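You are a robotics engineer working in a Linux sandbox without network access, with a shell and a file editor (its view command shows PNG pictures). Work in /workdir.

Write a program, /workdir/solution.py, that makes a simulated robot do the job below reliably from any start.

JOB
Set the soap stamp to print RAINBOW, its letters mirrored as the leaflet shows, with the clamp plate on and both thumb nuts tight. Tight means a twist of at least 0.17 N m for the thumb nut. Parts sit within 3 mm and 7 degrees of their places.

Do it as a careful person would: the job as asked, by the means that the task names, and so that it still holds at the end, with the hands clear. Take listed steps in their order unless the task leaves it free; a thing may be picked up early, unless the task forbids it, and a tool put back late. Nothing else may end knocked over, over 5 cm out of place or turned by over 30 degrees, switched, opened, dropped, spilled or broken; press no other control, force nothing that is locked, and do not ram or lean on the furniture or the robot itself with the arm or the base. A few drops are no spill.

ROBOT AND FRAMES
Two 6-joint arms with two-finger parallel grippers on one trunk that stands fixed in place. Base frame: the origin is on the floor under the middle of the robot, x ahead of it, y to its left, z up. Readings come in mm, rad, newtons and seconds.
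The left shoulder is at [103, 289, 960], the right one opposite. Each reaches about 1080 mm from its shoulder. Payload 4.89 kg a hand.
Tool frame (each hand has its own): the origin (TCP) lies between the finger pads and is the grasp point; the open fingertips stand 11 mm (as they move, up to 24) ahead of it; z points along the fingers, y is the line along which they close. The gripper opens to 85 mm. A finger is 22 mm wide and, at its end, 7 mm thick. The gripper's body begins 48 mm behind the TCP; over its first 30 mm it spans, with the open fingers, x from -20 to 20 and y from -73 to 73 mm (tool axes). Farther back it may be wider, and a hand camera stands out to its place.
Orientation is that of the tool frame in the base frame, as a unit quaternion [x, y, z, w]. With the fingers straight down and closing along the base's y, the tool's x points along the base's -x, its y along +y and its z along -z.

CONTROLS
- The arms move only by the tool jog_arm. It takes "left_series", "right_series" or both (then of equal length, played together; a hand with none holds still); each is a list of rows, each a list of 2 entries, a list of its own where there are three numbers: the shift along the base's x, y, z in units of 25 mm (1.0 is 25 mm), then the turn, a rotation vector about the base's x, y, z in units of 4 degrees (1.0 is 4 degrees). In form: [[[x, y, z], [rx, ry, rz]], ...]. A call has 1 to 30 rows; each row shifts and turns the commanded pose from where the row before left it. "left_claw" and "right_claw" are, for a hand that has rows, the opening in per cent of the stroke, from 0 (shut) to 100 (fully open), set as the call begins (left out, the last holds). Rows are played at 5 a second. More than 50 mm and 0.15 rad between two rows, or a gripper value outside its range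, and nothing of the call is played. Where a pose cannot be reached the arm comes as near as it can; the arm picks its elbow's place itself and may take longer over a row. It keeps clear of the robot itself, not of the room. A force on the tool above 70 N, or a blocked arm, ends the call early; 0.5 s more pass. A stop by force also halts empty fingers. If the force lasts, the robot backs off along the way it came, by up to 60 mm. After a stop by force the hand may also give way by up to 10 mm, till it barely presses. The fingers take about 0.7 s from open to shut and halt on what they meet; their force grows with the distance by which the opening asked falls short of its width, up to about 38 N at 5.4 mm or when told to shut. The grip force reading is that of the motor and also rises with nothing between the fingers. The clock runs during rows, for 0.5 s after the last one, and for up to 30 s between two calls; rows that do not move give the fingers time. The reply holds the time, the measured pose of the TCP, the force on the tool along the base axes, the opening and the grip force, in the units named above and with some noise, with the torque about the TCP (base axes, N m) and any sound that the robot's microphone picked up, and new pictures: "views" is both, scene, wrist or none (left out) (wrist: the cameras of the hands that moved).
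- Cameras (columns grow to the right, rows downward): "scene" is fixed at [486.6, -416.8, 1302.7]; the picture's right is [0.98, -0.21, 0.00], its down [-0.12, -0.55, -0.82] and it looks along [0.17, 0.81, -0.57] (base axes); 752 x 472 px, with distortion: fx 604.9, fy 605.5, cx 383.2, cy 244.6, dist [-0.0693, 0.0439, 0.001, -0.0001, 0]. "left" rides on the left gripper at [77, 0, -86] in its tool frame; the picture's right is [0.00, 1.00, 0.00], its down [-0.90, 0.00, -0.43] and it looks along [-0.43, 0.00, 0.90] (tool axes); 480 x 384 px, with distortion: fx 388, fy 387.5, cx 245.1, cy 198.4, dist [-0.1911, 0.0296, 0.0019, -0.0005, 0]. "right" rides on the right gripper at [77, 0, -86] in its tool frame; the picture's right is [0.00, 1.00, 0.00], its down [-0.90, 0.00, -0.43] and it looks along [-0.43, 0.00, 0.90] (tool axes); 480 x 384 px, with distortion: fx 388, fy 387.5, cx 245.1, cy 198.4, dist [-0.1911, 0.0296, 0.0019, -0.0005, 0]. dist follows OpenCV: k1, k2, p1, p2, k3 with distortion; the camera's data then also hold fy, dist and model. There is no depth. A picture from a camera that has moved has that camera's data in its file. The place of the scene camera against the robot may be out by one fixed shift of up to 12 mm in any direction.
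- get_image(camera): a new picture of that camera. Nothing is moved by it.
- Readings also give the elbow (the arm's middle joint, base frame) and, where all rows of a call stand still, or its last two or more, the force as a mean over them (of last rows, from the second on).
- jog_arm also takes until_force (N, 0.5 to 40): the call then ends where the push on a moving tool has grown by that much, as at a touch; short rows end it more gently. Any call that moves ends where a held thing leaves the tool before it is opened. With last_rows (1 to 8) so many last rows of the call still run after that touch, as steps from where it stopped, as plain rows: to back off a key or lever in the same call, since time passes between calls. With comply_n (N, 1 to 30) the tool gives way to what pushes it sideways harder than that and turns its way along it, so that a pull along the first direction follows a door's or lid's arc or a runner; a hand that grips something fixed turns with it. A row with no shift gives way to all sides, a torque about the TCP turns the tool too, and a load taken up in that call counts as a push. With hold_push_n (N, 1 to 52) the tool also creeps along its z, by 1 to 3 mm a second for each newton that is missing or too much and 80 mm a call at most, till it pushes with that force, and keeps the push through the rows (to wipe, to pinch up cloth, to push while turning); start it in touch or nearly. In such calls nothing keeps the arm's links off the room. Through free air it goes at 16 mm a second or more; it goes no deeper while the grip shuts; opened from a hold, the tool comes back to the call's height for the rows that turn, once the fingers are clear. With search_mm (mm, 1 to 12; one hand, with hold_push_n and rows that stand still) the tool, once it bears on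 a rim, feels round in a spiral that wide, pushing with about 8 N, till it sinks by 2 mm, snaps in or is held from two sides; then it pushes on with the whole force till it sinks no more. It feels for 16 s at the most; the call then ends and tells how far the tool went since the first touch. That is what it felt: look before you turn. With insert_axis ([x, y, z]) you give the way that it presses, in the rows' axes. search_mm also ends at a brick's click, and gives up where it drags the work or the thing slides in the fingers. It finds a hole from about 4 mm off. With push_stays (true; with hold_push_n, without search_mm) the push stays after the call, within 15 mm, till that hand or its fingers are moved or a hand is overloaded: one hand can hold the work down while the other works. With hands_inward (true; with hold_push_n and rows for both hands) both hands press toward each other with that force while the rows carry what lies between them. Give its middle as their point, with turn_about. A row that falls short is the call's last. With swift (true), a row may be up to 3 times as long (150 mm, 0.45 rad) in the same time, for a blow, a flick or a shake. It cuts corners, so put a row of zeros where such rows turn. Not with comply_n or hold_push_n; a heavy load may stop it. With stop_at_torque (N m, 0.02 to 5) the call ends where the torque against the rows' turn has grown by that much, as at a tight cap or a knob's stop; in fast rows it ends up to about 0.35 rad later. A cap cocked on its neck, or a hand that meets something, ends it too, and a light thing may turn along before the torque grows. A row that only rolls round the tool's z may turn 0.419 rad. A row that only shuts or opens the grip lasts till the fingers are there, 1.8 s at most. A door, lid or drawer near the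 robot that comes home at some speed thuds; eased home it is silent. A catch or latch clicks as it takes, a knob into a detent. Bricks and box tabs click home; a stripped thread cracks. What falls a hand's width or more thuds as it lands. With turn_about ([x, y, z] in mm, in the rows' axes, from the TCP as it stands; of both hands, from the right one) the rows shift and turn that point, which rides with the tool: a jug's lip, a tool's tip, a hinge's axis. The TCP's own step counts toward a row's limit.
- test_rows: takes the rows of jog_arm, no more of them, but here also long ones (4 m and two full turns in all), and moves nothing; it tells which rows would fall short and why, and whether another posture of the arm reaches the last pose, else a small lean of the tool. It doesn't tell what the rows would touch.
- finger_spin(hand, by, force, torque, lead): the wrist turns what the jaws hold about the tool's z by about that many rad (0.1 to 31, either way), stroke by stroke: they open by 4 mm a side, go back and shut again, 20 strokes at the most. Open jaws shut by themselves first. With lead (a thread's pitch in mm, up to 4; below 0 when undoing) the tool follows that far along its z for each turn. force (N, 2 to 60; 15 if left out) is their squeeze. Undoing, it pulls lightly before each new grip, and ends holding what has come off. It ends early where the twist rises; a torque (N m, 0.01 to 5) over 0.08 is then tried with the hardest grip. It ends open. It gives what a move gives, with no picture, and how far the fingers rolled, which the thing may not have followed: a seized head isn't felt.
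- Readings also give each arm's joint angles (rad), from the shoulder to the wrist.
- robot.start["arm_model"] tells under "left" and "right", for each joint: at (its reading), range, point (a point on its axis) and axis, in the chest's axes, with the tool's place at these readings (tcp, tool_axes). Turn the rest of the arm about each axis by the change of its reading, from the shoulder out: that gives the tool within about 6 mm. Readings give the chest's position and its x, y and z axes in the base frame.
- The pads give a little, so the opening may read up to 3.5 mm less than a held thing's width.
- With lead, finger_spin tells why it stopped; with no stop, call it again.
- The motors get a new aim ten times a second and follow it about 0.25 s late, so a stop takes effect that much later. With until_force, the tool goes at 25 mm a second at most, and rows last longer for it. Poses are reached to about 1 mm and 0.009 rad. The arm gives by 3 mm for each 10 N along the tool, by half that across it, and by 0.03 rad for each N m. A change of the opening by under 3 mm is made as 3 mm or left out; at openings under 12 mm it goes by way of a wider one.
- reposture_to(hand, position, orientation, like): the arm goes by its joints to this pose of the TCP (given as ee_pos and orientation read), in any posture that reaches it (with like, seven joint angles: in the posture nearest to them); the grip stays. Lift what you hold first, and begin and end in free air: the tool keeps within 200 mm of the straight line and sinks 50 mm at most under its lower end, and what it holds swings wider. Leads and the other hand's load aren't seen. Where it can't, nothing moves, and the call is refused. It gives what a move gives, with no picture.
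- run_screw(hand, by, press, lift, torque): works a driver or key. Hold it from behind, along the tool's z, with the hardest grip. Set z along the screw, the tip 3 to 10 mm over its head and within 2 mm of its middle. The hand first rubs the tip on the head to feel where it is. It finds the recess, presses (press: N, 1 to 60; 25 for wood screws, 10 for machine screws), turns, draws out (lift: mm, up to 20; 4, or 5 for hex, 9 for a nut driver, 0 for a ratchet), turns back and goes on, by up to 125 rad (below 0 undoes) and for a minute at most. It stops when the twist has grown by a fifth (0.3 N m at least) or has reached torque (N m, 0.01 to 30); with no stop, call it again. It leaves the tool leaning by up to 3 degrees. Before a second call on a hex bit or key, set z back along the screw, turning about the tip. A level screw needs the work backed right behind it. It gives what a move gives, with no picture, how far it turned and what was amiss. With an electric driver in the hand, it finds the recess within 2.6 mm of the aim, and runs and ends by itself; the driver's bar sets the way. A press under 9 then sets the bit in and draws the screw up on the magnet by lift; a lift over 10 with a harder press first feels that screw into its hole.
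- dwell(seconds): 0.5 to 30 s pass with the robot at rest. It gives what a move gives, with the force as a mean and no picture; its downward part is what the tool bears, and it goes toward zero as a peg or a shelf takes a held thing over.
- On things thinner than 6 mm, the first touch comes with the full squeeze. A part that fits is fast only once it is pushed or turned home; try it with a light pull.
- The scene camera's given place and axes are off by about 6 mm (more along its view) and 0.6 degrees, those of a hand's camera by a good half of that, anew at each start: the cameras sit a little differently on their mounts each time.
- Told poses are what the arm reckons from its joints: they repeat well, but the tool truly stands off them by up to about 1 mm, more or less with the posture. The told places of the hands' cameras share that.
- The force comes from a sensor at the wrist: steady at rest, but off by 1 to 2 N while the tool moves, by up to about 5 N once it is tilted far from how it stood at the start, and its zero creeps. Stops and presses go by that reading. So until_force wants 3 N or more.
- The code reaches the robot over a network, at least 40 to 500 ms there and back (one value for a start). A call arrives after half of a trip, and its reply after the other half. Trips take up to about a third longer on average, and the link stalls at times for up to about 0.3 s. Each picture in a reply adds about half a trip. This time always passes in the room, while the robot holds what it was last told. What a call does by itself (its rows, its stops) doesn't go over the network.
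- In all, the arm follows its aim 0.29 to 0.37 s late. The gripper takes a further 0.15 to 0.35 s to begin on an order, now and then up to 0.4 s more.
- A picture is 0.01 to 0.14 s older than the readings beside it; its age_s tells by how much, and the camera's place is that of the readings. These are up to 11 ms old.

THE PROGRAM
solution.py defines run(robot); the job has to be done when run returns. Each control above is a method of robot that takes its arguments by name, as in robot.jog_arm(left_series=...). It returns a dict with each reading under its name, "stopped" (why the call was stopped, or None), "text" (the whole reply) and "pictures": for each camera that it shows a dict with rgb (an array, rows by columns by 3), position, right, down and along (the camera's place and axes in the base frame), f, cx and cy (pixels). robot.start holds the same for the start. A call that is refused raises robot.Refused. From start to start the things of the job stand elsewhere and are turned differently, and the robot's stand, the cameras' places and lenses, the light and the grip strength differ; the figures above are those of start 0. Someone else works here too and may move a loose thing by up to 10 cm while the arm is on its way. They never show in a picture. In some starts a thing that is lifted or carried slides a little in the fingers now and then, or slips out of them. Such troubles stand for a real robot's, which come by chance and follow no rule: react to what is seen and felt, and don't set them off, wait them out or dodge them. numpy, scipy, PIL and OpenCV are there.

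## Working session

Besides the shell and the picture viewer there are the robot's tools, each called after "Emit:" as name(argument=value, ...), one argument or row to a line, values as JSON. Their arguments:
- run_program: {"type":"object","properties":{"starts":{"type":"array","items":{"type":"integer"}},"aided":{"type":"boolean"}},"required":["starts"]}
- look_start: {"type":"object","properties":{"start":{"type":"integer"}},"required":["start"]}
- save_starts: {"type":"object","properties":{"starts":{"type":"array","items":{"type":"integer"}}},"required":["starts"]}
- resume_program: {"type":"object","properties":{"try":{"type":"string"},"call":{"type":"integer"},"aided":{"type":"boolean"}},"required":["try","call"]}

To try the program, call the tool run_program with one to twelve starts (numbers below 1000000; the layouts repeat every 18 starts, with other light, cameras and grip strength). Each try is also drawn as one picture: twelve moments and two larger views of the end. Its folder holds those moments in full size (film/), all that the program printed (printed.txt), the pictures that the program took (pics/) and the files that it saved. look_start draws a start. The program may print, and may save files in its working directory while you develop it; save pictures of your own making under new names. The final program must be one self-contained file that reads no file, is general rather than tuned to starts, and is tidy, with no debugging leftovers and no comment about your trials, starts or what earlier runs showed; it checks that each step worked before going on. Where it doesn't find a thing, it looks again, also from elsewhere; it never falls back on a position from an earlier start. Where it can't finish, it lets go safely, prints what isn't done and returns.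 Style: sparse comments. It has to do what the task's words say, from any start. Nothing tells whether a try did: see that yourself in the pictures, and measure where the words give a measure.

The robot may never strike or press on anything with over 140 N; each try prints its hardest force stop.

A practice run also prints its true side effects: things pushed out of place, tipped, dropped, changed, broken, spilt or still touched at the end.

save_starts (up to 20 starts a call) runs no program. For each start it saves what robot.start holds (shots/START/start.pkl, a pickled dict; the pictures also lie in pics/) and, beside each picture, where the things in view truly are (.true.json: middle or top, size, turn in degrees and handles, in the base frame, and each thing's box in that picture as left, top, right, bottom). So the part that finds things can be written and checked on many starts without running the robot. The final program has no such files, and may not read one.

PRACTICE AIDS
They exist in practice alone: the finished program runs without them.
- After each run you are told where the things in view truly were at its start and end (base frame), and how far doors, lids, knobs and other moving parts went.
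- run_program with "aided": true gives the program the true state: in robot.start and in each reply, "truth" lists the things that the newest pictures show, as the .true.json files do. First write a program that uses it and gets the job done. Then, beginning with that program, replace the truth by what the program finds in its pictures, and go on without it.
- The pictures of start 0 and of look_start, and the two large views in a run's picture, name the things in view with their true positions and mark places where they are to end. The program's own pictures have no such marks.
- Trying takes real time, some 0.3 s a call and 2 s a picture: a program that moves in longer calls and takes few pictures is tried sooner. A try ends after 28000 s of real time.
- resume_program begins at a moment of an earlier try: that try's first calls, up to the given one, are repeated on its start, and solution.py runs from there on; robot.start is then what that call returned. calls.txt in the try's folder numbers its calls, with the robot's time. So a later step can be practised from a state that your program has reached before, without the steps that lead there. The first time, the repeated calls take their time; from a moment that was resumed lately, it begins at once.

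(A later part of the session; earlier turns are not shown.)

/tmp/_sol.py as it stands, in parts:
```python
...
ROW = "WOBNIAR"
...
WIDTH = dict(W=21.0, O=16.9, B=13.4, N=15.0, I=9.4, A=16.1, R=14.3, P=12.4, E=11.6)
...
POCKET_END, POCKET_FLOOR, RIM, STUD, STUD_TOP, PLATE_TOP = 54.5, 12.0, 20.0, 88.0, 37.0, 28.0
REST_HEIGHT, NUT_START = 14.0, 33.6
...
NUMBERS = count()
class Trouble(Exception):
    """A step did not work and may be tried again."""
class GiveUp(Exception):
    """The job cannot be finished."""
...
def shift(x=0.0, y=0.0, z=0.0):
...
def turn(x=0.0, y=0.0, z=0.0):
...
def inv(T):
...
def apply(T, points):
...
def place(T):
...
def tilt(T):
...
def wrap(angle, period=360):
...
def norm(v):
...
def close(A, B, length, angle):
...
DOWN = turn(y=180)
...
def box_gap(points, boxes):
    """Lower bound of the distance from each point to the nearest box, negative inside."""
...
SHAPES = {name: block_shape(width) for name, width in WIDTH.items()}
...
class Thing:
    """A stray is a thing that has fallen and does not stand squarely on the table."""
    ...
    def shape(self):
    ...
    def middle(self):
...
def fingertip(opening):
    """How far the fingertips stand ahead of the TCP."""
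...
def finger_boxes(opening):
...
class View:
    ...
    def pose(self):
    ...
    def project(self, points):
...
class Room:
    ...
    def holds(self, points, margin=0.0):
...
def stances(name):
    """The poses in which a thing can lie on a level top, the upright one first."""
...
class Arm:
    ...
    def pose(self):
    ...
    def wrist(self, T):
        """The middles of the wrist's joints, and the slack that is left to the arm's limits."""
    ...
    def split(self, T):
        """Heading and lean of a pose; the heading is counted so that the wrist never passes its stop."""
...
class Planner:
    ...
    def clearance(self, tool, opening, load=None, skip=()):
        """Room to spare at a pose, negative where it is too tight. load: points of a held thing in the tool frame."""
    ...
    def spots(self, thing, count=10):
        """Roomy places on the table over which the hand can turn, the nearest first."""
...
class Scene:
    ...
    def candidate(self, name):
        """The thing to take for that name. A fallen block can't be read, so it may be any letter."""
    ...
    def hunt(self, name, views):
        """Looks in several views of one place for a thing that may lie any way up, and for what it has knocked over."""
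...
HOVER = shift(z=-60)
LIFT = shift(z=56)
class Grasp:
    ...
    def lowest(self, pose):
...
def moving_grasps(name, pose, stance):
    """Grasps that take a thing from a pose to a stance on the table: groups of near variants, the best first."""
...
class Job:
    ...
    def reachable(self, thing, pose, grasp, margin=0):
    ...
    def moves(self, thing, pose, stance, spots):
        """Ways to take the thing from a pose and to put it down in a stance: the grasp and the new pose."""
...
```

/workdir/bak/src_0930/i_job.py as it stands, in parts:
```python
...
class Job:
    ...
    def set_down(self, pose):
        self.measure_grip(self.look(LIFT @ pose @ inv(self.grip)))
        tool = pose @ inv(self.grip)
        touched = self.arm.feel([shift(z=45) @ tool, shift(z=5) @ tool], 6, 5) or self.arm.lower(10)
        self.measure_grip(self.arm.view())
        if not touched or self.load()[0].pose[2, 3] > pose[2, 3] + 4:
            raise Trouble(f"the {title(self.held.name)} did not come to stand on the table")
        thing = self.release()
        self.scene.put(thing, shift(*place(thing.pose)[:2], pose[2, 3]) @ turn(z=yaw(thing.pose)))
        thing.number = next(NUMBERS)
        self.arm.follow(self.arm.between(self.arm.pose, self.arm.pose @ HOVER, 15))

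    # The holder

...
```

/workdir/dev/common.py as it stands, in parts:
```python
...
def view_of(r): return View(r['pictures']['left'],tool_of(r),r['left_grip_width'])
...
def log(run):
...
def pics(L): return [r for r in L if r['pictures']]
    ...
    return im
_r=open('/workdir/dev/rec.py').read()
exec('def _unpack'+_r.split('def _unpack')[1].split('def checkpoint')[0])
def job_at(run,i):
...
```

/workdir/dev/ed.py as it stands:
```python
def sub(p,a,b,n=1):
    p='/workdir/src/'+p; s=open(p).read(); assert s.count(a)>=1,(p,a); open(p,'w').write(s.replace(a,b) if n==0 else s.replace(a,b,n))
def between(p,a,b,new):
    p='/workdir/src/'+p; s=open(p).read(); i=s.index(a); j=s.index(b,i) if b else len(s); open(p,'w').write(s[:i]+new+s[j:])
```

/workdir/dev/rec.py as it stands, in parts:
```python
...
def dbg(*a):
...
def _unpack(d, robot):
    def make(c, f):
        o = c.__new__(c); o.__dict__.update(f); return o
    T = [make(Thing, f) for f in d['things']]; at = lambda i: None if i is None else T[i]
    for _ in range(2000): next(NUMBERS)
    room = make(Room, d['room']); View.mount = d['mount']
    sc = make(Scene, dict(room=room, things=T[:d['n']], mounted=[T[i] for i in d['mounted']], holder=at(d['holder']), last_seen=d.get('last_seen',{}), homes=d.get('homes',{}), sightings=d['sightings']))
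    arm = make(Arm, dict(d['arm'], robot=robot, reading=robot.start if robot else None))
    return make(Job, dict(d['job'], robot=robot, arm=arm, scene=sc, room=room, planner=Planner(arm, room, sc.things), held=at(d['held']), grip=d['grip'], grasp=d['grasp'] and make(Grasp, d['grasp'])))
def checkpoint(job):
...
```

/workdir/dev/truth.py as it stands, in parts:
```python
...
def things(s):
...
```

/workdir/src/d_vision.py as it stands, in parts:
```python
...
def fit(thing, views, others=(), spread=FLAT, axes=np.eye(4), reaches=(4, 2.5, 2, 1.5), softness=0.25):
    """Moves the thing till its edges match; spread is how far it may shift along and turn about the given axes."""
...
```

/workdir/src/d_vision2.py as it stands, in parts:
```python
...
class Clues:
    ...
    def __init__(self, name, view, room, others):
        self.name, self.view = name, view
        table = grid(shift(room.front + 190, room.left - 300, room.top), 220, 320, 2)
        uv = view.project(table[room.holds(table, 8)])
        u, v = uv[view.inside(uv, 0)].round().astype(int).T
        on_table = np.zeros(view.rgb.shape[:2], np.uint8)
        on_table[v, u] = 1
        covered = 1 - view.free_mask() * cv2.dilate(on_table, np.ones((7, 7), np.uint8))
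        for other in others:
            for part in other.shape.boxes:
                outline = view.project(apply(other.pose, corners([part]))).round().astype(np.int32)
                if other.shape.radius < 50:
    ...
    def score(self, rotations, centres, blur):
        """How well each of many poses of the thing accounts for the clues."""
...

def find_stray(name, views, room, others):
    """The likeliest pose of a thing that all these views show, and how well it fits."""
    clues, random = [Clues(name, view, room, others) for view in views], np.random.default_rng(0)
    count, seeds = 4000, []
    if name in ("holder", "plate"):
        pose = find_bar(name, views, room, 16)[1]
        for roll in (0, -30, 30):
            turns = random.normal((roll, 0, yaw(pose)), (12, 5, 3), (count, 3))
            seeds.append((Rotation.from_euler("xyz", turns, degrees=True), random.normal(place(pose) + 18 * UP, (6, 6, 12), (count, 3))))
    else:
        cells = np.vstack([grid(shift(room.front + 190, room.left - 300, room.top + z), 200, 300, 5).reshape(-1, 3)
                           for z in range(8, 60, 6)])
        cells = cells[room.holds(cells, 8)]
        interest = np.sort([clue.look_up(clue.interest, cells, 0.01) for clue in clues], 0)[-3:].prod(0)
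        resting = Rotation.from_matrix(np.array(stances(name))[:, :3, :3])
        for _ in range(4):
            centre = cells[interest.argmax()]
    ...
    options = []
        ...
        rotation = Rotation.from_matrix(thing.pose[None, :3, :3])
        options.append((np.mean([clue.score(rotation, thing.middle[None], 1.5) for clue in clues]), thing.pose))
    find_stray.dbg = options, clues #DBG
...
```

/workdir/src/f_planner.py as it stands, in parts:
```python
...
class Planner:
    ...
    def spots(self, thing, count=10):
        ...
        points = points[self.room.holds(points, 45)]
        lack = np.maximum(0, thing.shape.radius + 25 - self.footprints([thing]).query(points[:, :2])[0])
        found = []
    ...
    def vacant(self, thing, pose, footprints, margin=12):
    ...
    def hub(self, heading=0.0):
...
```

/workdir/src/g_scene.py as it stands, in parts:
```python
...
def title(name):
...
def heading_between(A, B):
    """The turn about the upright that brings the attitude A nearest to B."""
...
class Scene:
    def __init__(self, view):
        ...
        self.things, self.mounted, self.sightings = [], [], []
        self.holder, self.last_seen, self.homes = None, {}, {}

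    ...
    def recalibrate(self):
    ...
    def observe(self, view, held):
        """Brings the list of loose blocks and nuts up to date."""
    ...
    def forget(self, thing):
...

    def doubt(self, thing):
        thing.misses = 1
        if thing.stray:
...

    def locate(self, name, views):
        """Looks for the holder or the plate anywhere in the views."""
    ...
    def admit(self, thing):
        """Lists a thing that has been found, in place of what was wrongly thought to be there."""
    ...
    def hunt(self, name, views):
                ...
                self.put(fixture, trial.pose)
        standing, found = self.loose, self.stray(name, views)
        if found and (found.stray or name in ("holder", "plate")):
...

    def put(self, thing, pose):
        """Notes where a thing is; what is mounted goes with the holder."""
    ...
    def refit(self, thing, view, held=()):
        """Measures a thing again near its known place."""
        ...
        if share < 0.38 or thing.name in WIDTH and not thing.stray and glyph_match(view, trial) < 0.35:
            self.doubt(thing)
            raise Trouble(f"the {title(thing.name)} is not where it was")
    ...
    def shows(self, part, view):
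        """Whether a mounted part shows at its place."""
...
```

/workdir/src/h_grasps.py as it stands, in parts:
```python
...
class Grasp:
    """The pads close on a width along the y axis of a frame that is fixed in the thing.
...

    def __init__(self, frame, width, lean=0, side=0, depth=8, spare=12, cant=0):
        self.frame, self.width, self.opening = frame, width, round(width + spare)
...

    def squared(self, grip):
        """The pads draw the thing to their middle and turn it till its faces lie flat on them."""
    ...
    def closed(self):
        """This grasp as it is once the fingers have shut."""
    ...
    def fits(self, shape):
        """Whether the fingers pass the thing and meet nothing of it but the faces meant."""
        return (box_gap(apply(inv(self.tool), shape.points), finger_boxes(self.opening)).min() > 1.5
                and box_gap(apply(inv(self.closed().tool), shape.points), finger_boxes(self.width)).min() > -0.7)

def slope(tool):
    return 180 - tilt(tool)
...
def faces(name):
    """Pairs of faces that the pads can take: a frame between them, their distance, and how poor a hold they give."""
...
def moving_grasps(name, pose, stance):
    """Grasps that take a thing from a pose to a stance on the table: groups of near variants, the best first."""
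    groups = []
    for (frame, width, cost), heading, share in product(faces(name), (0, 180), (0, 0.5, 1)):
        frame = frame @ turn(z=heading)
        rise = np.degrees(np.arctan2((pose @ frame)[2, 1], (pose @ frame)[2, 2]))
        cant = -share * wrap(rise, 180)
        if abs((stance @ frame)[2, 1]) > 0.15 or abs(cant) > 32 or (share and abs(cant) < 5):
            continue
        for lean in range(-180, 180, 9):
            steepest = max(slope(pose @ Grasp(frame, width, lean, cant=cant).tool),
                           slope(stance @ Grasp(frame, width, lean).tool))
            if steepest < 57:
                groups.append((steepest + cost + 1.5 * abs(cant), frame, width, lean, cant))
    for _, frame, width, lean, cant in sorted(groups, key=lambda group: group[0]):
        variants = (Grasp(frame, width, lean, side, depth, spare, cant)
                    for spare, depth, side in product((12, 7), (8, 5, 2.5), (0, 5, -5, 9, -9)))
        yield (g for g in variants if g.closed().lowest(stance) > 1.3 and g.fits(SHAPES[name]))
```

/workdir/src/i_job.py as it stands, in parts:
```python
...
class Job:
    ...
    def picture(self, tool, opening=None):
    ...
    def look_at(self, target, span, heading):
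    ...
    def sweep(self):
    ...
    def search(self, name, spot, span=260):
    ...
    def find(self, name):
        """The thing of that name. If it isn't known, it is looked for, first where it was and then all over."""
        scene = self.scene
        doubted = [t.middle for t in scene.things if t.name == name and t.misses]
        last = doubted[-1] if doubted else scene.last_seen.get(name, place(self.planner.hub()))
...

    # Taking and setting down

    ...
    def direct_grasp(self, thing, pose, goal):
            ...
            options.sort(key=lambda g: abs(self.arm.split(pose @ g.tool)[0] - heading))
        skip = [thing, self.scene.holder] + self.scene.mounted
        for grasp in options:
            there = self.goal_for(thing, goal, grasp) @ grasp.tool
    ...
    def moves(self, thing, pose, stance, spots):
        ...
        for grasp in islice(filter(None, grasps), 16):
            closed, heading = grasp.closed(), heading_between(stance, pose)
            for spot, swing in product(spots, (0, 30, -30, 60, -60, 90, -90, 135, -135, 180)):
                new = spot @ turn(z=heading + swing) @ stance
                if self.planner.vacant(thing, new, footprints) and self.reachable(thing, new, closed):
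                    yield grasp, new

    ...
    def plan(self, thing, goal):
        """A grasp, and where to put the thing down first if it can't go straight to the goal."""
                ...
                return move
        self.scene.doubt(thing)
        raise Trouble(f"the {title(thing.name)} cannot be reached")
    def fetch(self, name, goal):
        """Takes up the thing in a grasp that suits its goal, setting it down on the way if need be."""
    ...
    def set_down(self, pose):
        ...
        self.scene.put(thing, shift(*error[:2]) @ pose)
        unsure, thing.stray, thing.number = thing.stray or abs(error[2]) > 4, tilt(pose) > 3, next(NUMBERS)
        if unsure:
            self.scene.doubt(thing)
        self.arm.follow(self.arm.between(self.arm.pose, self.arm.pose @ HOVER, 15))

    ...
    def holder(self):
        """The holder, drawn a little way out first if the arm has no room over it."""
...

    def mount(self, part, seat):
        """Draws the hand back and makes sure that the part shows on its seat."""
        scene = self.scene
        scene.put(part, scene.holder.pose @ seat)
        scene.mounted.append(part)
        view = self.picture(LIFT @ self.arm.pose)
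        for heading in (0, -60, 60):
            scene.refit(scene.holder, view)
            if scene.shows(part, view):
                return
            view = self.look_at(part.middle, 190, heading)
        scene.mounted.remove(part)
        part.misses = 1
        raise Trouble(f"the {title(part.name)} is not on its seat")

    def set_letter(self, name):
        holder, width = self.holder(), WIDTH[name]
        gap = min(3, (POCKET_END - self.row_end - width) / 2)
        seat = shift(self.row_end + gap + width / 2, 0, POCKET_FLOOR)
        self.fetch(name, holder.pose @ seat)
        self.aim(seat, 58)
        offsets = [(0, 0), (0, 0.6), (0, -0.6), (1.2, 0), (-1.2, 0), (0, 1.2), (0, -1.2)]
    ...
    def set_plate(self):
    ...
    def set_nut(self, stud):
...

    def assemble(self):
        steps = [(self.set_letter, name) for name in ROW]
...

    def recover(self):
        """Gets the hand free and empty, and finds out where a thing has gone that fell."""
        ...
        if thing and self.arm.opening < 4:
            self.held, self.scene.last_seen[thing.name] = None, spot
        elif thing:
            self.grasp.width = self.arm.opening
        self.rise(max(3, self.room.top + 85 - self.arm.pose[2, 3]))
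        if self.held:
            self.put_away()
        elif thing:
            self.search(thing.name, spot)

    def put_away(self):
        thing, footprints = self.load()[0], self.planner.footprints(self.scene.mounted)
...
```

```bash
cd /workdir && cat > dev/ev.sh <<'E'
#!/bin/bash
# events of a run, compact
grep "TROUBLE\|stray\|take\|down\|DROP" /workdir/runs/$1/dbg.txt | sed -e 's/heading, lean//; s/array//g; s/(np.float64//g; s/\(\.[0-9]\)[0-9]*/\1/g; s/  */ /g; s/a move was stopped.*measured one/SLIP/; s/ t [0-9.]*$//; s/\[[0-9.]*, [0-9., ]*\]$//' | cut -c1-${2:-130}
E
chmod +x dev/ev.sh; for s in 72; do dev/ev.sh 018_start$s | head -90; done
```

```text
[8] take W [531.3 442.3 757.0] 103 0 ((103.3), ([0., 0.])) 18 30
[40] take O [728.9 290.3 757.0] -32 0 ((-32.3), ([ 0., -0.])) 18 30
[45] DROP O [645.7 235.1 817.7] [-4.8 18.3] in holder [-51.6 29.1 61.6]
[47] TROUBLE dropped [629.4 213.9 837.1] 0.0
[52] stray O 0.7 [696.8 244.8 748.6] [-1. -0.0 -0. ] 
[53] take O [697.4 244.5 748.4] 14 90 ((-18.5), ([-11.4, -34.1])) 18 30
[56] TROUBLE the fingers missed the letter O [686. 248.9 767.2] 30.0
[61] stray O 0.7 [696.7 245.6 748.9] [-1. -0.0 -0. ] 
[62] take O [696.8 245.7 748.4] -24 90 ((161.9), ([-0., -0.])) 18 30
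[71] down True [-0.4 -0.5 -1.8] 90 ((-167.4), ([ 0.1, -0.8]))
[76] stray O 0.7 [682.9 266.9 748.7] [-1. -0.0 -0.0] 
[78] take O [682.6 267.3 748.4] 61 90 ((-167.8), ([ 9.4, -43.9])) 18 30
[87] down True [ 0.9 -0.6 0.8] 0 ((102.3), ([35.8, 7.8]))
[93] stray O 0.7 [824.5 264.2 756.8] [-0.0 0.0 1. ] 
[94] take O [824.5 264.9 757.0] 102 0 ((102.2), ([-0., -0.])) 18 30
[111] take B [718.4 340.7 756.9] -55 0 ((-54.9), ([-0., -0.])) 18 30
[116] DROP B [648.1 237.7 818.5] [12.6 7.2] in holder [-57.8 35.9 62.2]
[118] TROUBLE dropped [641.4 212.6 837.3] 0.0
[123] stray B 0.5 [801.4 301.2 746.3] [1. 0.0 0.0] 
[125] take B [801.1 301.3 746.6] -156 90 ((-157.7), ([ 0., -0.])) 18 30
[133] down True [-0.1 0. -0.2] 90 ((-23.1), ([0.0, 0.1]))
[138] stray B 0.7 [823.0 277.4 746.7] [-1. -0.0 -0.0] 
[139] take B [822.4 277.4 746.6] -1 90 ((-23.1), ([-14.1, -33.1])) 18 30
[147] down True [ 0.4 -0.4 -1.7] 0 ((-82.8), ([61.4, 7.6]))
[152] stray B 0.7 [822.9 280.7 756.7 ] [-0. 0. 1.] 
[153] take B [823.0 280.8 756.9] 97 0 ((97.2), ([-0., 0.])) 18 30
[167] take N [800.0 351.6 757.0] 87 0 ((-93.0), ([ 0., -0.])) 18 30
[172] DROP N [621.2 172. 817.4] [1.7 3.0] in holder [ 6.7 0.3 60.4]
[174] TROUBLE dropped [608.1 149.3 838.5] 0.0
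[179] stray N 0.7 [667.9 160.1 747.8] [-1. -0.0 -0. ] 
[180] take N [668.1 160.0 747.5] 27 90 ((-0.5), ([ 0., -0.])) 36 48
[188] down True [-0.0 -0.8 0.3] 90 ((-0.7), ([-0. , -0.1]))
[193] stray N 0.8 [542.9 76.6 747.7] [-1. 0.0 0.0] 
[194] take N [543.1 76.4 747.5] 158 90 ((88.6), ([-44.9, 1.0])) 18 30
[202] down True [0.7 0.2 0.3 ] 0 ((-1.4), ([ -1.1, -45.3]))
[207] stray N 0.7 [543.9 77.6 757.1] [ 0.0 -0. 1. ] 
[208] take N [543.5 77.5 757.0] -2 0 ((-2.2), ([ 0., -0.])) 18 30
[231] take I [590.4 434.4 757.1] 94 0 ((-85.8), ([-0., -0.])) 18 30
[247] take A [659.5 324.3 757.0] 57 0 ((56.5), ([ 0., -0.])) 18 30
[252] DROP A [616.5 141.4 819.5] [-0.8 25.8] in holder [ 35.8 -14.7 64.1]
[254] TROUBLE dropped [619.3 103. 837.7] 0.0
[259] stray A 0.6 [632.3 136.5 767.8] [-0.1 -0.9 0.2] 
[260] take A [632.5 135.9 767.8] -109 78 ((-16.0), ([19.5, 37.3 ])) 16.1 23
[268] down True [-0.7 -0.2 0.6] 0 ((-12.7), ([ -7.9, -35.1]))
[273] stray A 0.7 [543.6 76.8 757.2] [-0.0 -0.0 1. ] 
[273] stray R 0.3 [614.1 139.5 759.1] [-0.0 -1. 0.0] 
[274] take A [543.9 77.1 757.0] -103 0 ((76.8), ([-0., 0.])) 18 30
[289] take R [535.6 153.2 756.9] 179 0 ((-0.9), ([ 0., -0.])) 18 30
[294] DROP R [549.8 148.3 815.1 ] [-5.9 21.7] in holder [ 21.4 -79.1 59.4]
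[296] TROUBLE dropped [572.7 141.8 836.7] 0.0
[301] stray R 0.6 [571.5 197.2 747.3] [ 1. 0. -0.0] 
[301] stray E 0.8 [533.4 235.0 745.8] [ 1. -0.0 0. ] 
[302] take R [571.7 197.5 747.1] -145 90 ((41.4), ([ 29.8 , -33.7])) 18 25
[310] down True [ 0.5 0.3 -1.2] 0 ((11.4), ([-8.8, 43.5]))
[313] take E [533.4 234.7 745.7] 76 90 ((-85.1), ([-35.8, -3.0])) 18 30
[318] DROP E [599.3 349.4 816.2 ] [-4.5 4.6] in holder [-170.2 3.0 59.3]
[320] TROUBLE dropped [625.8 347.6 825.3] 0.0
[325] stray E 0.5 [518.9 236.1 750.4] [-0. -0.9 -0.1] 
[326] take E [519.3 236.5 750.8] -102 97 ((-12.0), ([-0.5 , -2.3])) 11.6 24
[334] down True [-0.6 -0.1 0.5] 97 ((17.9), ([ 0.5, -1.7]))
[337] take R [533.4 147.6 756.9] 11 0 ((10.7), ([ 0., -0.])) 18 30
[351] take plate [735.7 137.1 758.1] -95 0 ((-95.3), ([ 0., -0.])) 40 52
[356] DROP plate [720.6 140.6 814.9] [-2.2 -3.2] in holder [52.0 95.6 70.8]
[358] TROUBLE dropped [691.4 164.8 833.8] 0.0
[363] stray plate 0.7 [701.2 141.3 743.9] [0. 0.0 1. ] 
[364] take plate [701.7 141.9 744.1] -95 0 ((-94.9), ([ 0., -0.])) 10 17
[372] down True [ 0.8 -0.5 0.4] 0 ((-95.1), ([-0.3, 0.0]))
[375] take plate [743.9 356.7 744.1] -95 0 ((-95.1), ([ 0., -0.])) 40 52
[392] take nut [510.4 290.5 749.1] 0 0 ((-90.0), ([-0., 0.])) 25 37
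[397] DROP nut [523.1 289.1 807.3] [-2.0 6.0] in holder [-121.9 -80.0 58.2]
[399] TROUBLE dropped [525. 290.3 825.7] 0.0
[404] stray nut 0.8 [521.6 288.9 749.0] [-0.0 0.0 1. ] 
[405] take nut [598.2 498.7 749.1] 0 0 ((60.0), ([15.5, -9. ])) 25 37
[413] down True [ 0.0 -0.4 0.1] 0 ((59.9), ([15.3, -8.8]))
[416] take nut [593.0 436.0 749.1] 0 0 ((59.9), ([ 0., -0.])) 25 37
[436] take nut [521.5 289.6 749.1 ] 0 0 ((2.7e-08), ([ 0., -0.])) 25 37
[441] DROP nut [603.2 142.4 810.3] [-24.3 -2.7] in holder [ 37.4 -20.4 62.0]
[443] TROUBLE dropped [609.7 135.6 827.4] 0.0
[448] stray nut 0.8 [579.6 118.7 744.5] [-0. 0. -1.] 
[448] TROUBLE the nut cannot be reached [622.4 98.2 904.2] 84.8
[454] stray nut 0.8 [579.8 118.8 744.7 ] [-0. -0.0 -1. ] 
[454] TROUBLE the nut cannot be reached [598.1 68.8 929.3] 84.8
[460] stray nut 0.8 [579.8 118.7 744.7] [-0.0 0. -1. ] 
[460] TROUBLE the nut cannot be reached [597.7 68.5 929.2] 84.8
[466] stray nut 0.7 [579.8 118.9 744.3] [-0.0 0.0 -1. ] 
[466] TROUBLE the nut cannot be reached [598.1 68.3 929. ] 84.8
[472] stray nut 0.8 [579.8 118.7 744.3] [-0. -0.0 -1. ] 
[472] TROUBLE the nut cannot be reached [598.4 68.1 929.6] 84.8
[478] stray nut 0.8 [579.8 118.7 744.4] [-0.0 0. -1. ] 
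[478] TROUBLE the nut cannot be reached [599.4 68.5 929.4] 84.8
```

```bash
cd /workdir && python3 dev/show.py 018_start72 53 57 | cut -c1-220; dev/ev.sh 018_start73 | grep -A4 "DROP\|SLIP" | head -50; echo; dev/ev.sh 018_start74 | grep -A4 "DROP\|SLIP"| head -40; echo;  dev/ev.sh 018_start80 | tail -14
```

```text
53 130.0 jog_ar n=20 d=[  9.2  82.  -88.2] r=[  12.9  -39.6 -122.8] {'left_claw': 35.3} | [651.8 260.6 815.4] -17.7 w 29.7 F [0.21, -0.45, 2.08] pic  
54 134.2 jog_ar n=16 d=[ 34.3 -12.2 -48.7] r=[ 0.4  0.  -0.7] {'until_force': 7} | [686.1 248.9 767.1] -19.1 w 29.7 F [-0.15, -0.24, 1.49]   
55 135.7 jog_ar n=1 d=[0. 0. 0.] r=[0. 0. 0.] {'left_claw': 0.0} | [686.  248.9 767.2] -19.1 w 24.0 F [-0.36, -0.21, 1.57]   
56 137.1 jog_ar n=1 d=[0. 0. 0.] r=[0. 0. 0.] {'left_claw': 35.3} | [686.  248.9 767.2] -19.1 w 30.0 F [-0.37, -0.17, 1.58]   
[136] TROUBLE SLIP [822. 125.6 832.3] 0.0
[141] stray plate 0.5 [822.9 125.0 757.4] [0.0 0. 1. ] 
[142] take plate [823.0 125.4 757.8] -98 0 ((-98.3), ([-0., 0.])) 40 52
[148] DROP plate [802.6 112.7 808.9] [-0.9 -1.7] in holder [-6.1 64.8 65.1]
[150] TROUBLE dropped [798.5 112.2 832.2] 0.0
[155] stray plate 0.6 [802.2 111.3 757.4 ] [0. 0. 1.] 
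[156] take plate [802.2 112.1 757.8] -92 0 ((-91.6), ([-19.9, 0.5])) 40 52
[173] take nut [722.8 342.3 748.8] 0 0 ((-89.9), ([-0., -0.])) 25 37
[178] DROP nut [725.4 239.0 809.4] [-6.7 1.8] in holder [-131.4 -13.4 60.6]
[180] TROUBLE dropped [727.2 229.9 826.9] 0.0
[185] stray nut 0.8 [715.1 243.3 748.6] [-0. 0.0 1. ] 
[186] take nut [693.7 286.2 748.8] 0 0 ((120.0), ([0., 0.])) 25 37
[205] take nut [715.2 243.4 748.5] 0 0 ((-30.0), ([-0., -0.])) 25 37
[210] DROP nut [742.6 26.3 810.4] [ 9.0 -15.8] in holder [78.9 6.8 62.4]
[212] TROUBLE dropped [738.1 8.4 827.8] 0.0
[217] stray nut 0.6 [785.7 44.5 750.9 ] [-0.4 -0.5 -0.7] 
[217] TROUBLE the nut cannot be reached [751.4 -28. 902.7] 85.2
[223] stray nut 0.6 [786.3 44.9 751.0] [ 0.1 0.6 -0.7] 
--
[272] TROUBLE SLIP [662.3 16.4 822.7] 0.0
[278] stray nut 0.8 [664.4 15.4 748.7] [-0.0 -0. 1. ] 
[279] take nut [664.7 15.4 748.5] 0 0 ((120.0), ([-0., 0.])) 25 37

[13] DROP W [745.0 321.8 816.9] [ 9.0 10.2] in holder [-106.8 26.7 60.4]
[15] TROUBLE dropped [745.9 307. 836.3] 0.0
[20] stray W 0.5 [736.7 388.0 749.4] [ 1. 0. -0.0] 
[21] take W [736.1 388.8 750.4] 168 90 ((51.9), ([-0., -0.])) 36 48
[29] down True [0.7 0.4 1.6] 90 ((81.6), ([ 0.3, -0.0]))
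--
[72] DROP O [769.1 488.3 816.9] [ 6.2 -0.8 ] in holder [-271.9 61.8 60.1]
[74] TROUBLE dropped [773.2 451.1 834. ] 0.0
[80] stray O 0.5 [805.2 564.9 750.4] [ 0.0 -0.9 -0.1] 
[82] take O [805.3 564.5 750.7] 134 97 ((-136.0), ([ 35.8, -37.1])) 16.9 29
[90] down True [-0.3 -0.8 0.3] 0 ((-0.1), ([ -0.1, -44.6 ]))
--
[165] DROP A [725.3 328. 815.2] [ 5.2 -11.6] in holder [-112.5 13.3 58.9 ]
[167] TROUBLE dropped [721.3 298.2 834.9] 0.0
[172] stray A 0.4 [632.3 423.0 745.4] [ 1. 0.0 -0.0] 
[172] stray P 0.6 [631.4 423.4 746.3 ] [-1. -0.0 -0. ] 
[173] take P [630.9 423.7 745.9] -60 90 ((121.5), ([-0., -0.])) 18 30
--
[239] DROP R [716.2 172.6 817.0] [-6.0 13.6] in holder [45.2 -9.0 60.8]
[241] TROUBLE dropped [725.2 161.8 837.1] 0.0
[246] stray R 0.6 [737.9 154.1 767.0] [-1. 0. 0.] 
[247] take R [737.6 154.1 767.0] 56 90 ((1.5), ([ 0.2, -0.1])) 18 30
[255] down True [-0.2 -0.3 0.2 ] 90 ((1.4), ([ 0. , -0.0]))
--
[305] DROP nut [656.0 188.0 806.9] [ 1.5 -6.9] in holder [ 25.5 -63.3 58.3]
[307] TROUBLE dropped [656.9 194.2 825.8] 0.0
[312] stray nut 0.8 [657.8 190.6 748.8] [0.0 0.0 1. ] 
[313] take nut [922.9 151.4 748.7] 0 0 ((120.0), ([0., 0.])) 25 37
[329] take nut [657.9 190.5 748.7] 0 0 ((-29.9), ([-0., -0.])) 25 37

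[55] down True [ 0.2 -0.7 -0.6 ] 0 ((2.8), ([ 2.2, -44.9]))
[60] stray W 0.7 [863.7 355.3 755.9] [-0.0 0.0 1. ] 
[61] take W [863.7 355.3 756.8] -87 0 ((92.9), ([-0., 0.])) 18 30
[94] take O [676.1 430.8 756.7] 130 0 ((-140.0), ([ 11.5, -13.8 ])) 16.9 29
[100] DROP O [705.5 415.0 817.4] [11.6 -1.8] in holder [-283.6 -11.0 61.0]
[102] TROUBLE dropped [717. 377.1 834. ] 0.0
[107] stray O 0.3 [701.4 217.8 766.8] [-0.3 0.4 0.8] 
[111] stray O 0.3 [744.3 531.7 751.2] [-0.0 0.9 -0.1 ] 
[115] stray O 0.3 [744.2 531.3 751.7] [-0.0 0.9 -0.1] 
[119] stray O 0.3 [706.0 112.3 768.2] [-0.0 0.9 -0.3 ] 
[123] stray O 0.4 [744.3 532.2 750.1] [-0.0 1. -0.1 ] 
[127] stray O 0.3 [722.4 144.9 760.1] [0.6 0.5 0.4] 
[131] stray O 0.3 [705.9 77.4 757.3] [ 0.9 -0.0 0.3 ] 
[135] stray O 0.3 [716.8 112.8 755.8 ] [-0.5 0.7 -0.2 ] 
```

```bash
cd /workdir && dev/ev.sh 018_start74 | sed -n '/DROP A/,/DROP R/p'; dev/ev.sh 018_start73 | sed -n '/^.217/,/^.272/p'; cd dev; cat > h4.py <<'E'
from common import *
run='018_start72'; L=log(run); job=job_at(run,443); job.arm.reading=L[448]; job.held=None
job.scene.hunt('nut',[view_of(L[i]) for i in (446,447,448)])
print([(t.name,t.misses,t.stray,t.middle.round()) for t in job.scene.things if t not in job.scene.mounted])
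t=job.scene.candidate('nut'); spots=job.planner.spots(t); print([place(s) for s in spots])
for k,st in enumerate(stances('nut')):
    G=[list(g) for g in moving_grasps('nut',t.pose,st)]
    ok=[g for gg in G for g in gg if job.reachable(t,t.pose,g)]
    print(k,len(G),sum(map(len,G)),len(ok), len(list(islice(job.moves(t,t.pose,st,spots),10))))
g,new=next(job.moves(t,t.pose,stances('nut')[-1],spots))
for k,st in enumerate(stances('nut')[:3]):
    m=list(islice(job.moves(t,new,st,spots),10)); print(k,len(m))
    if m:
        G=[list(g) for g in moving_grasps('nut',m[0][1],stances('nut')[0])]
        print(len(G),sum(map(len,G)),len([g for gg in G for g in gg if job.reachable(t,m[0][1],g)]))
E
python3 h4.py
```

```text
[165] DROP A [725.3 328. 815.2] [ 5.2 -11.6] in holder [-112.5 13.3 58.9 ]
[167] TROUBLE dropped [721.3 298.2 834.9] 0.0
[172] stray A 0.4 [632.3 423.0 745.4] [ 1. 0.0 -0.0] 
[172] stray P 0.6 [631.4 423.4 746.3 ] [-1. -0.0 -0. ] 
[173] take P [630.9 423.7 745.9] -60 90 ((121.5), ([-0., -0.])) 18 30
[181] down True [-0.3 0.3 -0.1 ] 90 ((181.5), ([ 0.0, -0.2]))
[187] stray A 0.7 [654.5 388.7 750.6] [ 0. 0.9 -0.1] 
[188] take A [654.4 388.6 750.6] 13 97 ((102.9), ([-2.3, -0.5])) 16.1 28
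[195] down True [ 1.0 0.7 13.0] 97 ((103.5), ([-2.5, -0.6]))
[201] stray A 0.6 [676.6 450.0 747.9] [ 1. -0.0 0. ] 
[202] take A [676.2 450.4 747.8 ] -135 90 ((-59.4), ([38.7, 22.8])) 18 30
[210] down True [-0.6 -0.4 2.1] 0 ((0.2), ([ 0.1, -36.8]))
[215] stray A 0.7 [669.1 426.6 757.1 ] [-0. 0. 1.] 
[216] take A [669.0 426.6 756.7] 2 0 ((181.5), ([-0., 0.])) 18 30
[234] take R [638.2 350.4 756.7] -60 0 ((119.9), ([0., 0.])) 18 30
[239] DROP R [716.2 172.6 817.0] [-6.0 13.6] in holder [45.2 -9.0 60.8]
[217] stray nut 0.6 [785.7 44.5 750.9 ] [-0.4 -0.5 -0.7] 
[217] TROUBLE the nut cannot be reached [751.4 -28. 902.7] 85.2
[223] stray nut 0.6 [786.3 44.9 751.0] [ 0.1 0.6 -0.7] 
[225] take nut [786.1 44.9 751.0] 170 137 ((-133.2), ([ 6.3, 12.7])) 25 37
[233] down True [-0.2 -0.1 -0.9] 90 ((-172.0), ([ 7.5, -53.4]))
[238] stray nut 0.7 [671.2 16.3 751.8] [0.7 0.6 0.0] 
[239] take nut [671.0 16.3 751.8] 115 88 ((-66.8), ([20.7, 6.7])) 14 26
[247] down True [-0.3 -0.4 -0.7] 90 ((-67.0), ([-24.8, -10.5]))
[252] stray nut 0.7 [662.4 14.4 752.2] [-0.4 -0.9 0.0] 
[254] take nut [661.6 14.7 751.6] -69 90 ((-159.2), ([-12.7, 33.6])) 25 37
[262] down True [ 0.8 0.1 -1.4] 0 ((-187.1), ([ -6.6, -53.5]))
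[267] stray nut 0.8 [661.9 15.6 748.5] [ 0.0 -0.0 1. ] 
[268] take nut [662.4 16.0 748.5] 0 0 ((119.9), ([ 0., -0.])) 25 37
[272] TROUBLE SLIP [662.3 16.4 822.7] 0.0
  stray nut 0.83088404 [579.68 118.78 744.52] [-0.  0. -1.] [0.83, 0.82, 0.48, 0.49, 0.5, 0.47, 0.51, 0.51]
[('P', 0, False, array([543., 396., 757.])), ('holder', 0, False, array([618., 180., 750.])), ('rest', 0, False, array([742., 137., 747.])), ('nut', 0, True, array([580., 119., 745.]))]
[array([553. , 117. , 740.1]), array([563. ,  87. , 740.1]), array([553. , 147. , 740.1]), array([533. ,  97. , 740.1]), array([543. ,  67. , 740.1]), array([533. , 167. , 740.1]), array([543. , 197. , 740.1]), array([543. , 227. , 740.1]), array([693. , 127. , 740.1]), array([693. , 157. , 740.1])]
0 0 0 0 0
1 6 88 0 0
2 6 88 0 0
3 6 88 0 0
4 6 88 0 0
5 6 88 0 0
6 6 88 0 0
7 6 88 0 0
8 6 88 0 0
9 6 88 0 0
10 6 88 0 0
11 6 88 0 0
12 6 88 0 0
13 156 408 73 10
0 0
1 0
2 0
```

```bash
cd /workdir/dev; cat >> h4.py <<'E'
print(new.round(2))
for gg in moving_grasps('nut',new,stances('nut')[1]):
    for g in list(gg)[::5]:
        tool=new@g.tool
        print(np.round(job.arm.split(tool)[0]),job.arm.split(tool)[1],round(g.lowest(new)-740,1),[round(float(job.planner.clearance(T,g.opening,skip=[t])),1) for T in (tool, tool @ HOVER, LIFT @ tool)], round(job.arm.wrist(tool)[1]))
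E
python3 h4.py | tail -24
```

```text
[[ -0.4   -0.92  -0.   553.  ]
 [ -0.92   0.4    0.   117.  ]
 [  0.     0.    -1.   754.1 ]
 [  0.     0.     0.     1.  ]]
-24.0 [-18.07 -41.21] -12.4 [-12.2, 30.3, 34.1] 54
-24.0 [-18.07 -41.21] -8.5 [-8.3, 29.6, 47.7] 54
-24.0 [-18.07 -41.21] -13.1 [-13.3, 29.2, 42.7] 54
156.0 [-18.07 -41.21] -12.4 [-12.2, -4.4, -5.2] -5
156.0 [-18.07 -41.21] -8.5 [-8.3, -4.3, -5.1] -5
156.0 [-18.07 -41.21] -13.1 [-13.3, -4.3, -5.1] -5
-24.0 [-14.45 -32.97] -11.3 [-11.0, 37.6, 35.8] 55
-24.0 [-14.45 -32.97] -6.8 [-6.5, 42.0, 49.5] 55
-24.0 [-14.45 -32.97] -11.2 [-11.3, 37.2, 44.7] 55
-24.0 [-21.68 -49.46] -13.0 [-33.2, 2.1, 22.8] 54
-24.0 [-21.68 -49.46] -5.8 [-25.9, 9.4, 30.1] 54
-24.0 [-21.68 -49.46] -7.2 [-27.4, 7.9, 28.6] 54
-24.0 [-21.68 -49.46] -13.1 [-33.2, 2.1, 22.8] 54
156.0 [-14.45 -32.97] -11.3 [-11.0, -4.3, -4.8] -5
156.0 [-14.45 -32.97] -6.8 [-6.5, -4.2, -4.8] -5
156.0 [-14.45 -32.97] -11.2 [-11.3, -4.2, -4.8] -5
156.0 [-21.68 -49.46] -13.0 [-13.0, -4.9, -5.8] -6
156.0 [-21.68 -49.46] -5.8 [-5.8, -4.9, -5.8] -6
156.0 [-21.68 -49.46] -7.2 [-7.5, -4.9, -5.8] -6
156.0 [-21.68 -49.46] -13.1 [-13.3, -4.8, -5.7] -6
```

```bash
cd /workdir/dev && python3 - <<'E'
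from ed import *
between('h_grasps.py',"    def __init__(self, frame","    def squared(",'''    def __init__(self, frame, width, lean=0, side=0, depth=8, spare=12, cant=(0, 0)):
        self.frame, self.width, self.opening = frame, width, round(width + spare)
        self.tool = frame @ turn(x=cant[0]) @ turn(y=lean) @ turn(z=cant[1]) @ DOWN @ shift(side, 0, depth - fingertip(width))

''')
between('h_grasps.py',"        return (box_gap(apply(inv(self.tool)","def slope(",'''        return all(box_gap(apply(inv(tool), shape.points), finger_boxes(opening)).min() > 1.5
                   for tool, opening in ((self.tool, self.opening), (self.closed().tool, self.width + 4)))


''')
between('h_grasps.py',"    groups = []\n",None,'''    groups = []
    for (frame, width, cost), heading, share, twist in product(faces(name), (0, 180), (0, 0.5, 1), (0, 22, -22)):
        frame = frame @ turn(z=heading)
        roll = -share * wrap(np.degrees(np.arctan2((pose @ frame)[2, 1], (pose @ frame)[2, 2])), 180)
        if (abs((stance @ frame)[2, 1]) > 0.15 or np.hypot(roll, twist) > 32 or (share and abs(roll) < 5)
                or (twist and name not in WIDTH)):
            continue
        for lean in range(-180, 180, 9):
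            steepest = max(slope(pose @ Grasp(frame, width, lean, cant=(roll, twist)).tool),
                           slope(stance @ Grasp(frame, width, lean).tool))
            if steepest < 57:
                groups.append((steepest + cost + 1.5 * abs(roll) + 3 * abs(twist), frame, width, lean, (roll, twist)))
    groups.sort(key=lambda group: group[0])
    # A flat thing that is turned over has to be let go a little above the table.
    for least, (_, frame, width, lean, cant) in product((1.3, -5) if name == "nut" else (1.3,), groups):
        variants = (Grasp(frame, width, lean, side, depth, spare, cant)
                    for spare, depth, side in product((12, 7), (8, 5, 2.5), (0, 5, -5, 9, -9)))
        yield (g for g in variants if g.closed().lowest(stance) > least and g.fits(SHAPES[name]))
''')
sub('i_job.py',"""                if self.planner.vacant(thing, new, footprints) and self.reachable(thing, new, closed):
""","""                if self.planner.vacant(thing, new, footprints) and self.reachable(thing, raised @ new, closed):
""")
sub('i_job.py',"""            closed, heading = grasp.closed(), heading_between(stance, pose)
""","""            closed, heading = grasp.closed(), heading_between(stance, pose)
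            raised = shift(z=max(0, 1.3 - closed.lowest(stance)))
""")
sub('f_planner.py',"thing.shape.radius + 25 - self","thing.shape.radius + (50 if thing.stray else 25) - self")
# doubt
between('g_scene.py',"    def doubt(","    def locate(","")
sub('g_scene.py',"self.doubt(thing)","thing.misses = 1")
sub('i_job.py',"""        unsure, thing.stray, thing.number = thing.stray or abs(error[2]) > 4, tilt(pose) > 3, next(NUMBERS)
        if unsure:
            self.scene.doubt(thing)
""","""        thing.number = next(NUMBERS)
        if thing.stray or abs(error[2]) > 4:
            thing.stray, thing.misses = True, 1
""")
sub('i_job.py',"self.scene.doubt(thing)","thing.misses = 1",0)
between('g_scene.py',"        standing, found = self.loose","    def put(",'''        standing = self.loose
        found = self.stray(name, views)
        if found and (found.stray or name in ("holder", "plate")):
            self.admit(found)
        for view in views:
            self.observe(view, [])
        knocked = [t.name for t in standing if t not in self.things]
        for other in knocked + [name] * (bool(knocked) and not found):
            self.admit_unread(self.stray(other, views))
        self.admit_unread(found)

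    def admit_unread(self, thing):
        if thing and all(t.misses or norm(t.middle - thing.middle) > 8 for t in self.things):
            thing.stray = True
            self.admit(thing)

    def stray(self, name, views):
        """A thing of that shape that the views show and that is not known yet, if there is one."""
        others = [t for t in self.things if not t.misses]
        options = find_strays(name, views, self.room, others)
        scores, thing = max(options, key=lambda option: np.mean(option[0]))
        dbg("  stray", name, np.round(scores, 2), thing.middle, thing.pose[2, :3], [round(float(np.mean(o[0])), 2) for o in options]) #DBG
        if np.mean(scores) < 0.5:
            scores, thing = max(options, key=lambda option: max(option[0]))
            self.glimpses += [thing.middle] * int(max(scores) > 0.55)
            return None
        thing.stray = True
        tops = [self.room.top] + [self.room.top + REST_HEIGHT] * (name == "plate")
        centre = shift(*thing.shape.centre)
        for top, (k, stance) in product(tops, enumerate(stances(name))):
            level = shift(*thing.middle[:2], top) @ turn(z=heading_between(stance, thing.pose)) @ stance
            if close(level @ centre, thing.pose @ centre, 2.2, 7):
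                thing.pose, thing.stray = level, k > 0
                fit(thing, views, others, (1, 1, 0.001, 0.001, 0.001, 3), reaches=(2.5, 2, 1.5))
                break
        return thing

''')
sub('g_scene.py',"self.holder, self.last_seen, self.homes = None, {}, {}","self.holder, self.last_seen, self.glimpses, self.homes = None, {}, [], {}")
sub('d_vision2.py','''def find_stray(name, views, room, others):
    """The likeliest pose of a thing that all these views show, and how well it fits."""''','''def find_strays(name, views, room, others):
    """Likely poses of a thing in these views: (its score in each view, the thing)."""''')
between('d_vision2.py',"        options.append((np.mean([clue.score",None,'''        options.append(([clue.score(rotation, thing.middle[None], 1.5)[0] for clue in clues], thing))
    return options
''')
sub('d_vision2.py',"uv = view.project(table[room.holds(table, 8)])","uv = view.project(table[room.holds(table, -12)])")
sub('d_vision2.py',"cells = cells[room.holds(cells, 8)]","cells = cells[room.holds(cells, 4)]")
between('i_job.py',"        doubted = [t.middle","    # Taking and setting",'''        for thing in [t for t in scene.things if t.stray and t.misses]:
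            scene.forget(thing)
            self.search(thing.name, thing.middle)
        doubted = [t.middle for t in scene.things if t.name == name and t.misses]
        last = doubted[-1] if doubted else scene.last_seen.get(name, place(self.planner.hub()))
        spots = [last] + sorted((spot for spot, _ in self.sweep()), key=lambda spot: norm(spot - last))
        tried = []
        while not scene.candidate(name):
            glimpses = [spot for spot in scene.glimpses if all(norm((spot - other)[:2]) > 30 for other in tried)]
            if not glimpses + spots:
                raise GiveUp(f"the {title(name)} was not found")
            tried.append(glimpses[-1] if glimpses else spots.pop(0))
            self.search(name, tried[-1], 240 if glimpses else 290)
        scene.glimpses.clear()
        return scene.candidate(name)

''')
sub('i_job.py',"skip = [thing, self.scene.holder] + self.scene.mounted\n","skip = [thing] + ([self.scene.holder] + self.scene.mounted if goal[2, 3] > self.room.top + 5 else [])\n")
between('i_job.py',"    def mount(","    def set_letter(",'''    def mount(self, part, seat):
        self.scene.put(part, self.scene.holder.pose @ seat)
        self.scene.mounted.append(part)
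        self.confirm(part, self.picture(LIFT @ self.arm.pose))

    def in_place(self, part, view):
        """Whether a mounted part shows on its seat, in this view or in a further one."""
        for heading in (0, -60, 60):
            self.scene.refit(self.scene.holder, view)
            if self.scene.shows(part, view):
                return True
            view = self.look_at(part.middle, 190, heading)
        return False

    def confirm(self, part, view):
        if not self.in_place(part, view):
            self.scene.mounted.remove(part)
            part.stray, part.misses = True, 1
            raise Trouble(f"the {title(part.name)} is not on its seat")

''')
between('i_job.py',"    def assemble(","    def recover(",'''    def set_next(self):
        done = len(self.scene.mounted)
        if done < len(ROW):
            self.set_letter(ROW[done])
        elif done == len(ROW):
            self.set_plate()
        else:
            self.set_nut(-STUD if done == len(ROW) + 1 else STUD)
        self.scene.recalibrate()

    def restore(self, name):
        """Stands a spare letter up again where it was, if a falling thing has hit it."""
        home = self.scene.homes[name]
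        self.look_at(place(home), 230, 0)
        thing = self.find(name)
        if thing.stray or not close(thing.pose, home, 35, 22):
            self.fetch(name, home)
            self.set_down(home)

    def attempt(self, step, *arguments):
        for failures in range(10):
            checkpoint(self) #DBG
            try:
                if failures:
                    self.recover()
                return step(*arguments)
            except Trouble as trouble:
                print(f"{trouble}; trying again")
                dbg("TROUBLE", trouble, place(self.arm.pose), self.arm.opening) #DBG
        raise GiveUp("one step kept going wrong")

    def assemble(self):
        while len(self.scene.mounted) < len(ROW) + 3:
            self.attempt(self.set_next)
        for name in self.scene.homes:
            self.attempt(self.restore, name)
        self.look_at(self.scene.holder.middle, 230, 0)

''')
sub('i_job.py',"""            self.held, self.scene.last_seen[thing.name] = None, spot
""","""            self.held, self.scene.last_seen[thing.name] = None, spot
            self.scene.homes = {**{t.name: t.pose for t in self.scene.loose if t.name in "PE"}, **self.scene.homes}
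""")
sub('i_job.py',"""            self.put_away()
        elif thing:
""","""            self.put_away()
            for part in self.scene.mounted[-1:]:
                self.confirm(part, self.look_at(part.middle, 190, 0))
        elif thing:
""")
s=open('/workdir/dev/rec.py').read()
s=s.replace("homes=d.get('homes',{}), ","homes=d.get('homes',{}), glimpses=[], ")
open('/workdir/dev/rec.py','w').write(s)
E
cat > h4.py <<'E'
from common import *
run='018_start72'; L=log(run); job=job_at(run,443); job.arm.reading=L[448]; job.held=None
job.scene.hunt('nut',[view_of(L[i]) for i in (446,447,448)])
def show(job,name,goal):
    t=job.scene.candidate(name); t0=time.time()
    try: g,new=job.plan(t,goal)
    except Trouble as e: print(e,time.time()-t0); return
    print('plan',round(time.time()-t0,1),'s',place(g.frame),g.width,g.opening,job.arm.split(t.pose@g.tool),place(new),tilt(new),job.arm.split(new@g.closed().tool))
    return t,new
t,new=show(job,'nut',job.scene.holder.pose@shift(88,0,28))
for _ in range(2):
    t.pose=new; t,new=show(job,'nut',job.scene.holder.pose@shift(88,0,28))
    if tilt(new)<3: break
run='018_start80'; L=log(run)
for i in (107,111,115,123):
    job=job_at(run,102); job.arm.reading=L[i]; job.held=None
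    job.scene.hunt('O',[view_of(r) for r in pics(L[:i+1])[-3:]]); print(job.scene.glimpses)
t=Thing('O',shift(744,532,740)@turn(z=-129)@stances('O')[3]); t.stray=True; job.scene.things.append(t)
show(job,'O',job.scene.holder.pose@shift(0,0,12))
E
python3 h4.py
```

```text
  stray nut [0.81 0.83 0.85] [579.68 118.78 744.52] [-0.  0. -1.] [0.83, 0.82, 0.48, 0.49, 0.5, 0.47, 0.51, 0.51]
plan 0.8 s [0.  0.  9.5] 25 37 (np.float64(6.330914473106375), array([  4.96, -44.73])) [541.95 117.99 752.2 ] 90.0 (np.float64(6.330914724232683), array([-4.96, 44.73]))
plan 0.1 s [0.  0.  9.5] 25 37 (np.float64(6.330914724232688), array([  3.97, -35.78])) [533.  117.  740.1] 0.0 (np.float64(96.33091472423266), array([-53.67,  -5.95]))
  stray O [0.29 0.53 0.21] [574.19 442.97 757.21] [ 0.08  0.08 -0.99] [0.32, 0.33, 0.34, 0.34, 0.31, 0.33, 0.33, 0.31]
[]
  stray O [0.37 0.46 0.7 ] [744.41 531.86 751.03] [ 0.02 -0.99 -0.11] [0.51, 0.51, 0.31, 0.35, 0.34, 0.31, 0.46, 0.47]
[]
  stray O [0.2  0.85 0.68] [744.45 531.83 751.07] [ 0.04 -0.99 -0.12] [0.37, 0.33, 0.34, 0.33, 0.33, 0.35, 0.58, 0.57]
[]
  stray O [0.86 0.79 0.69] [744.31 532.26 750.06] [-0.01  0.99 -0.1 ] [0.78, 0.78, 0.51, 0.47, 0.75, 0.62, 0.33, 0.36]
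[]
the letter O cannot be reached 5.572336912155151
```

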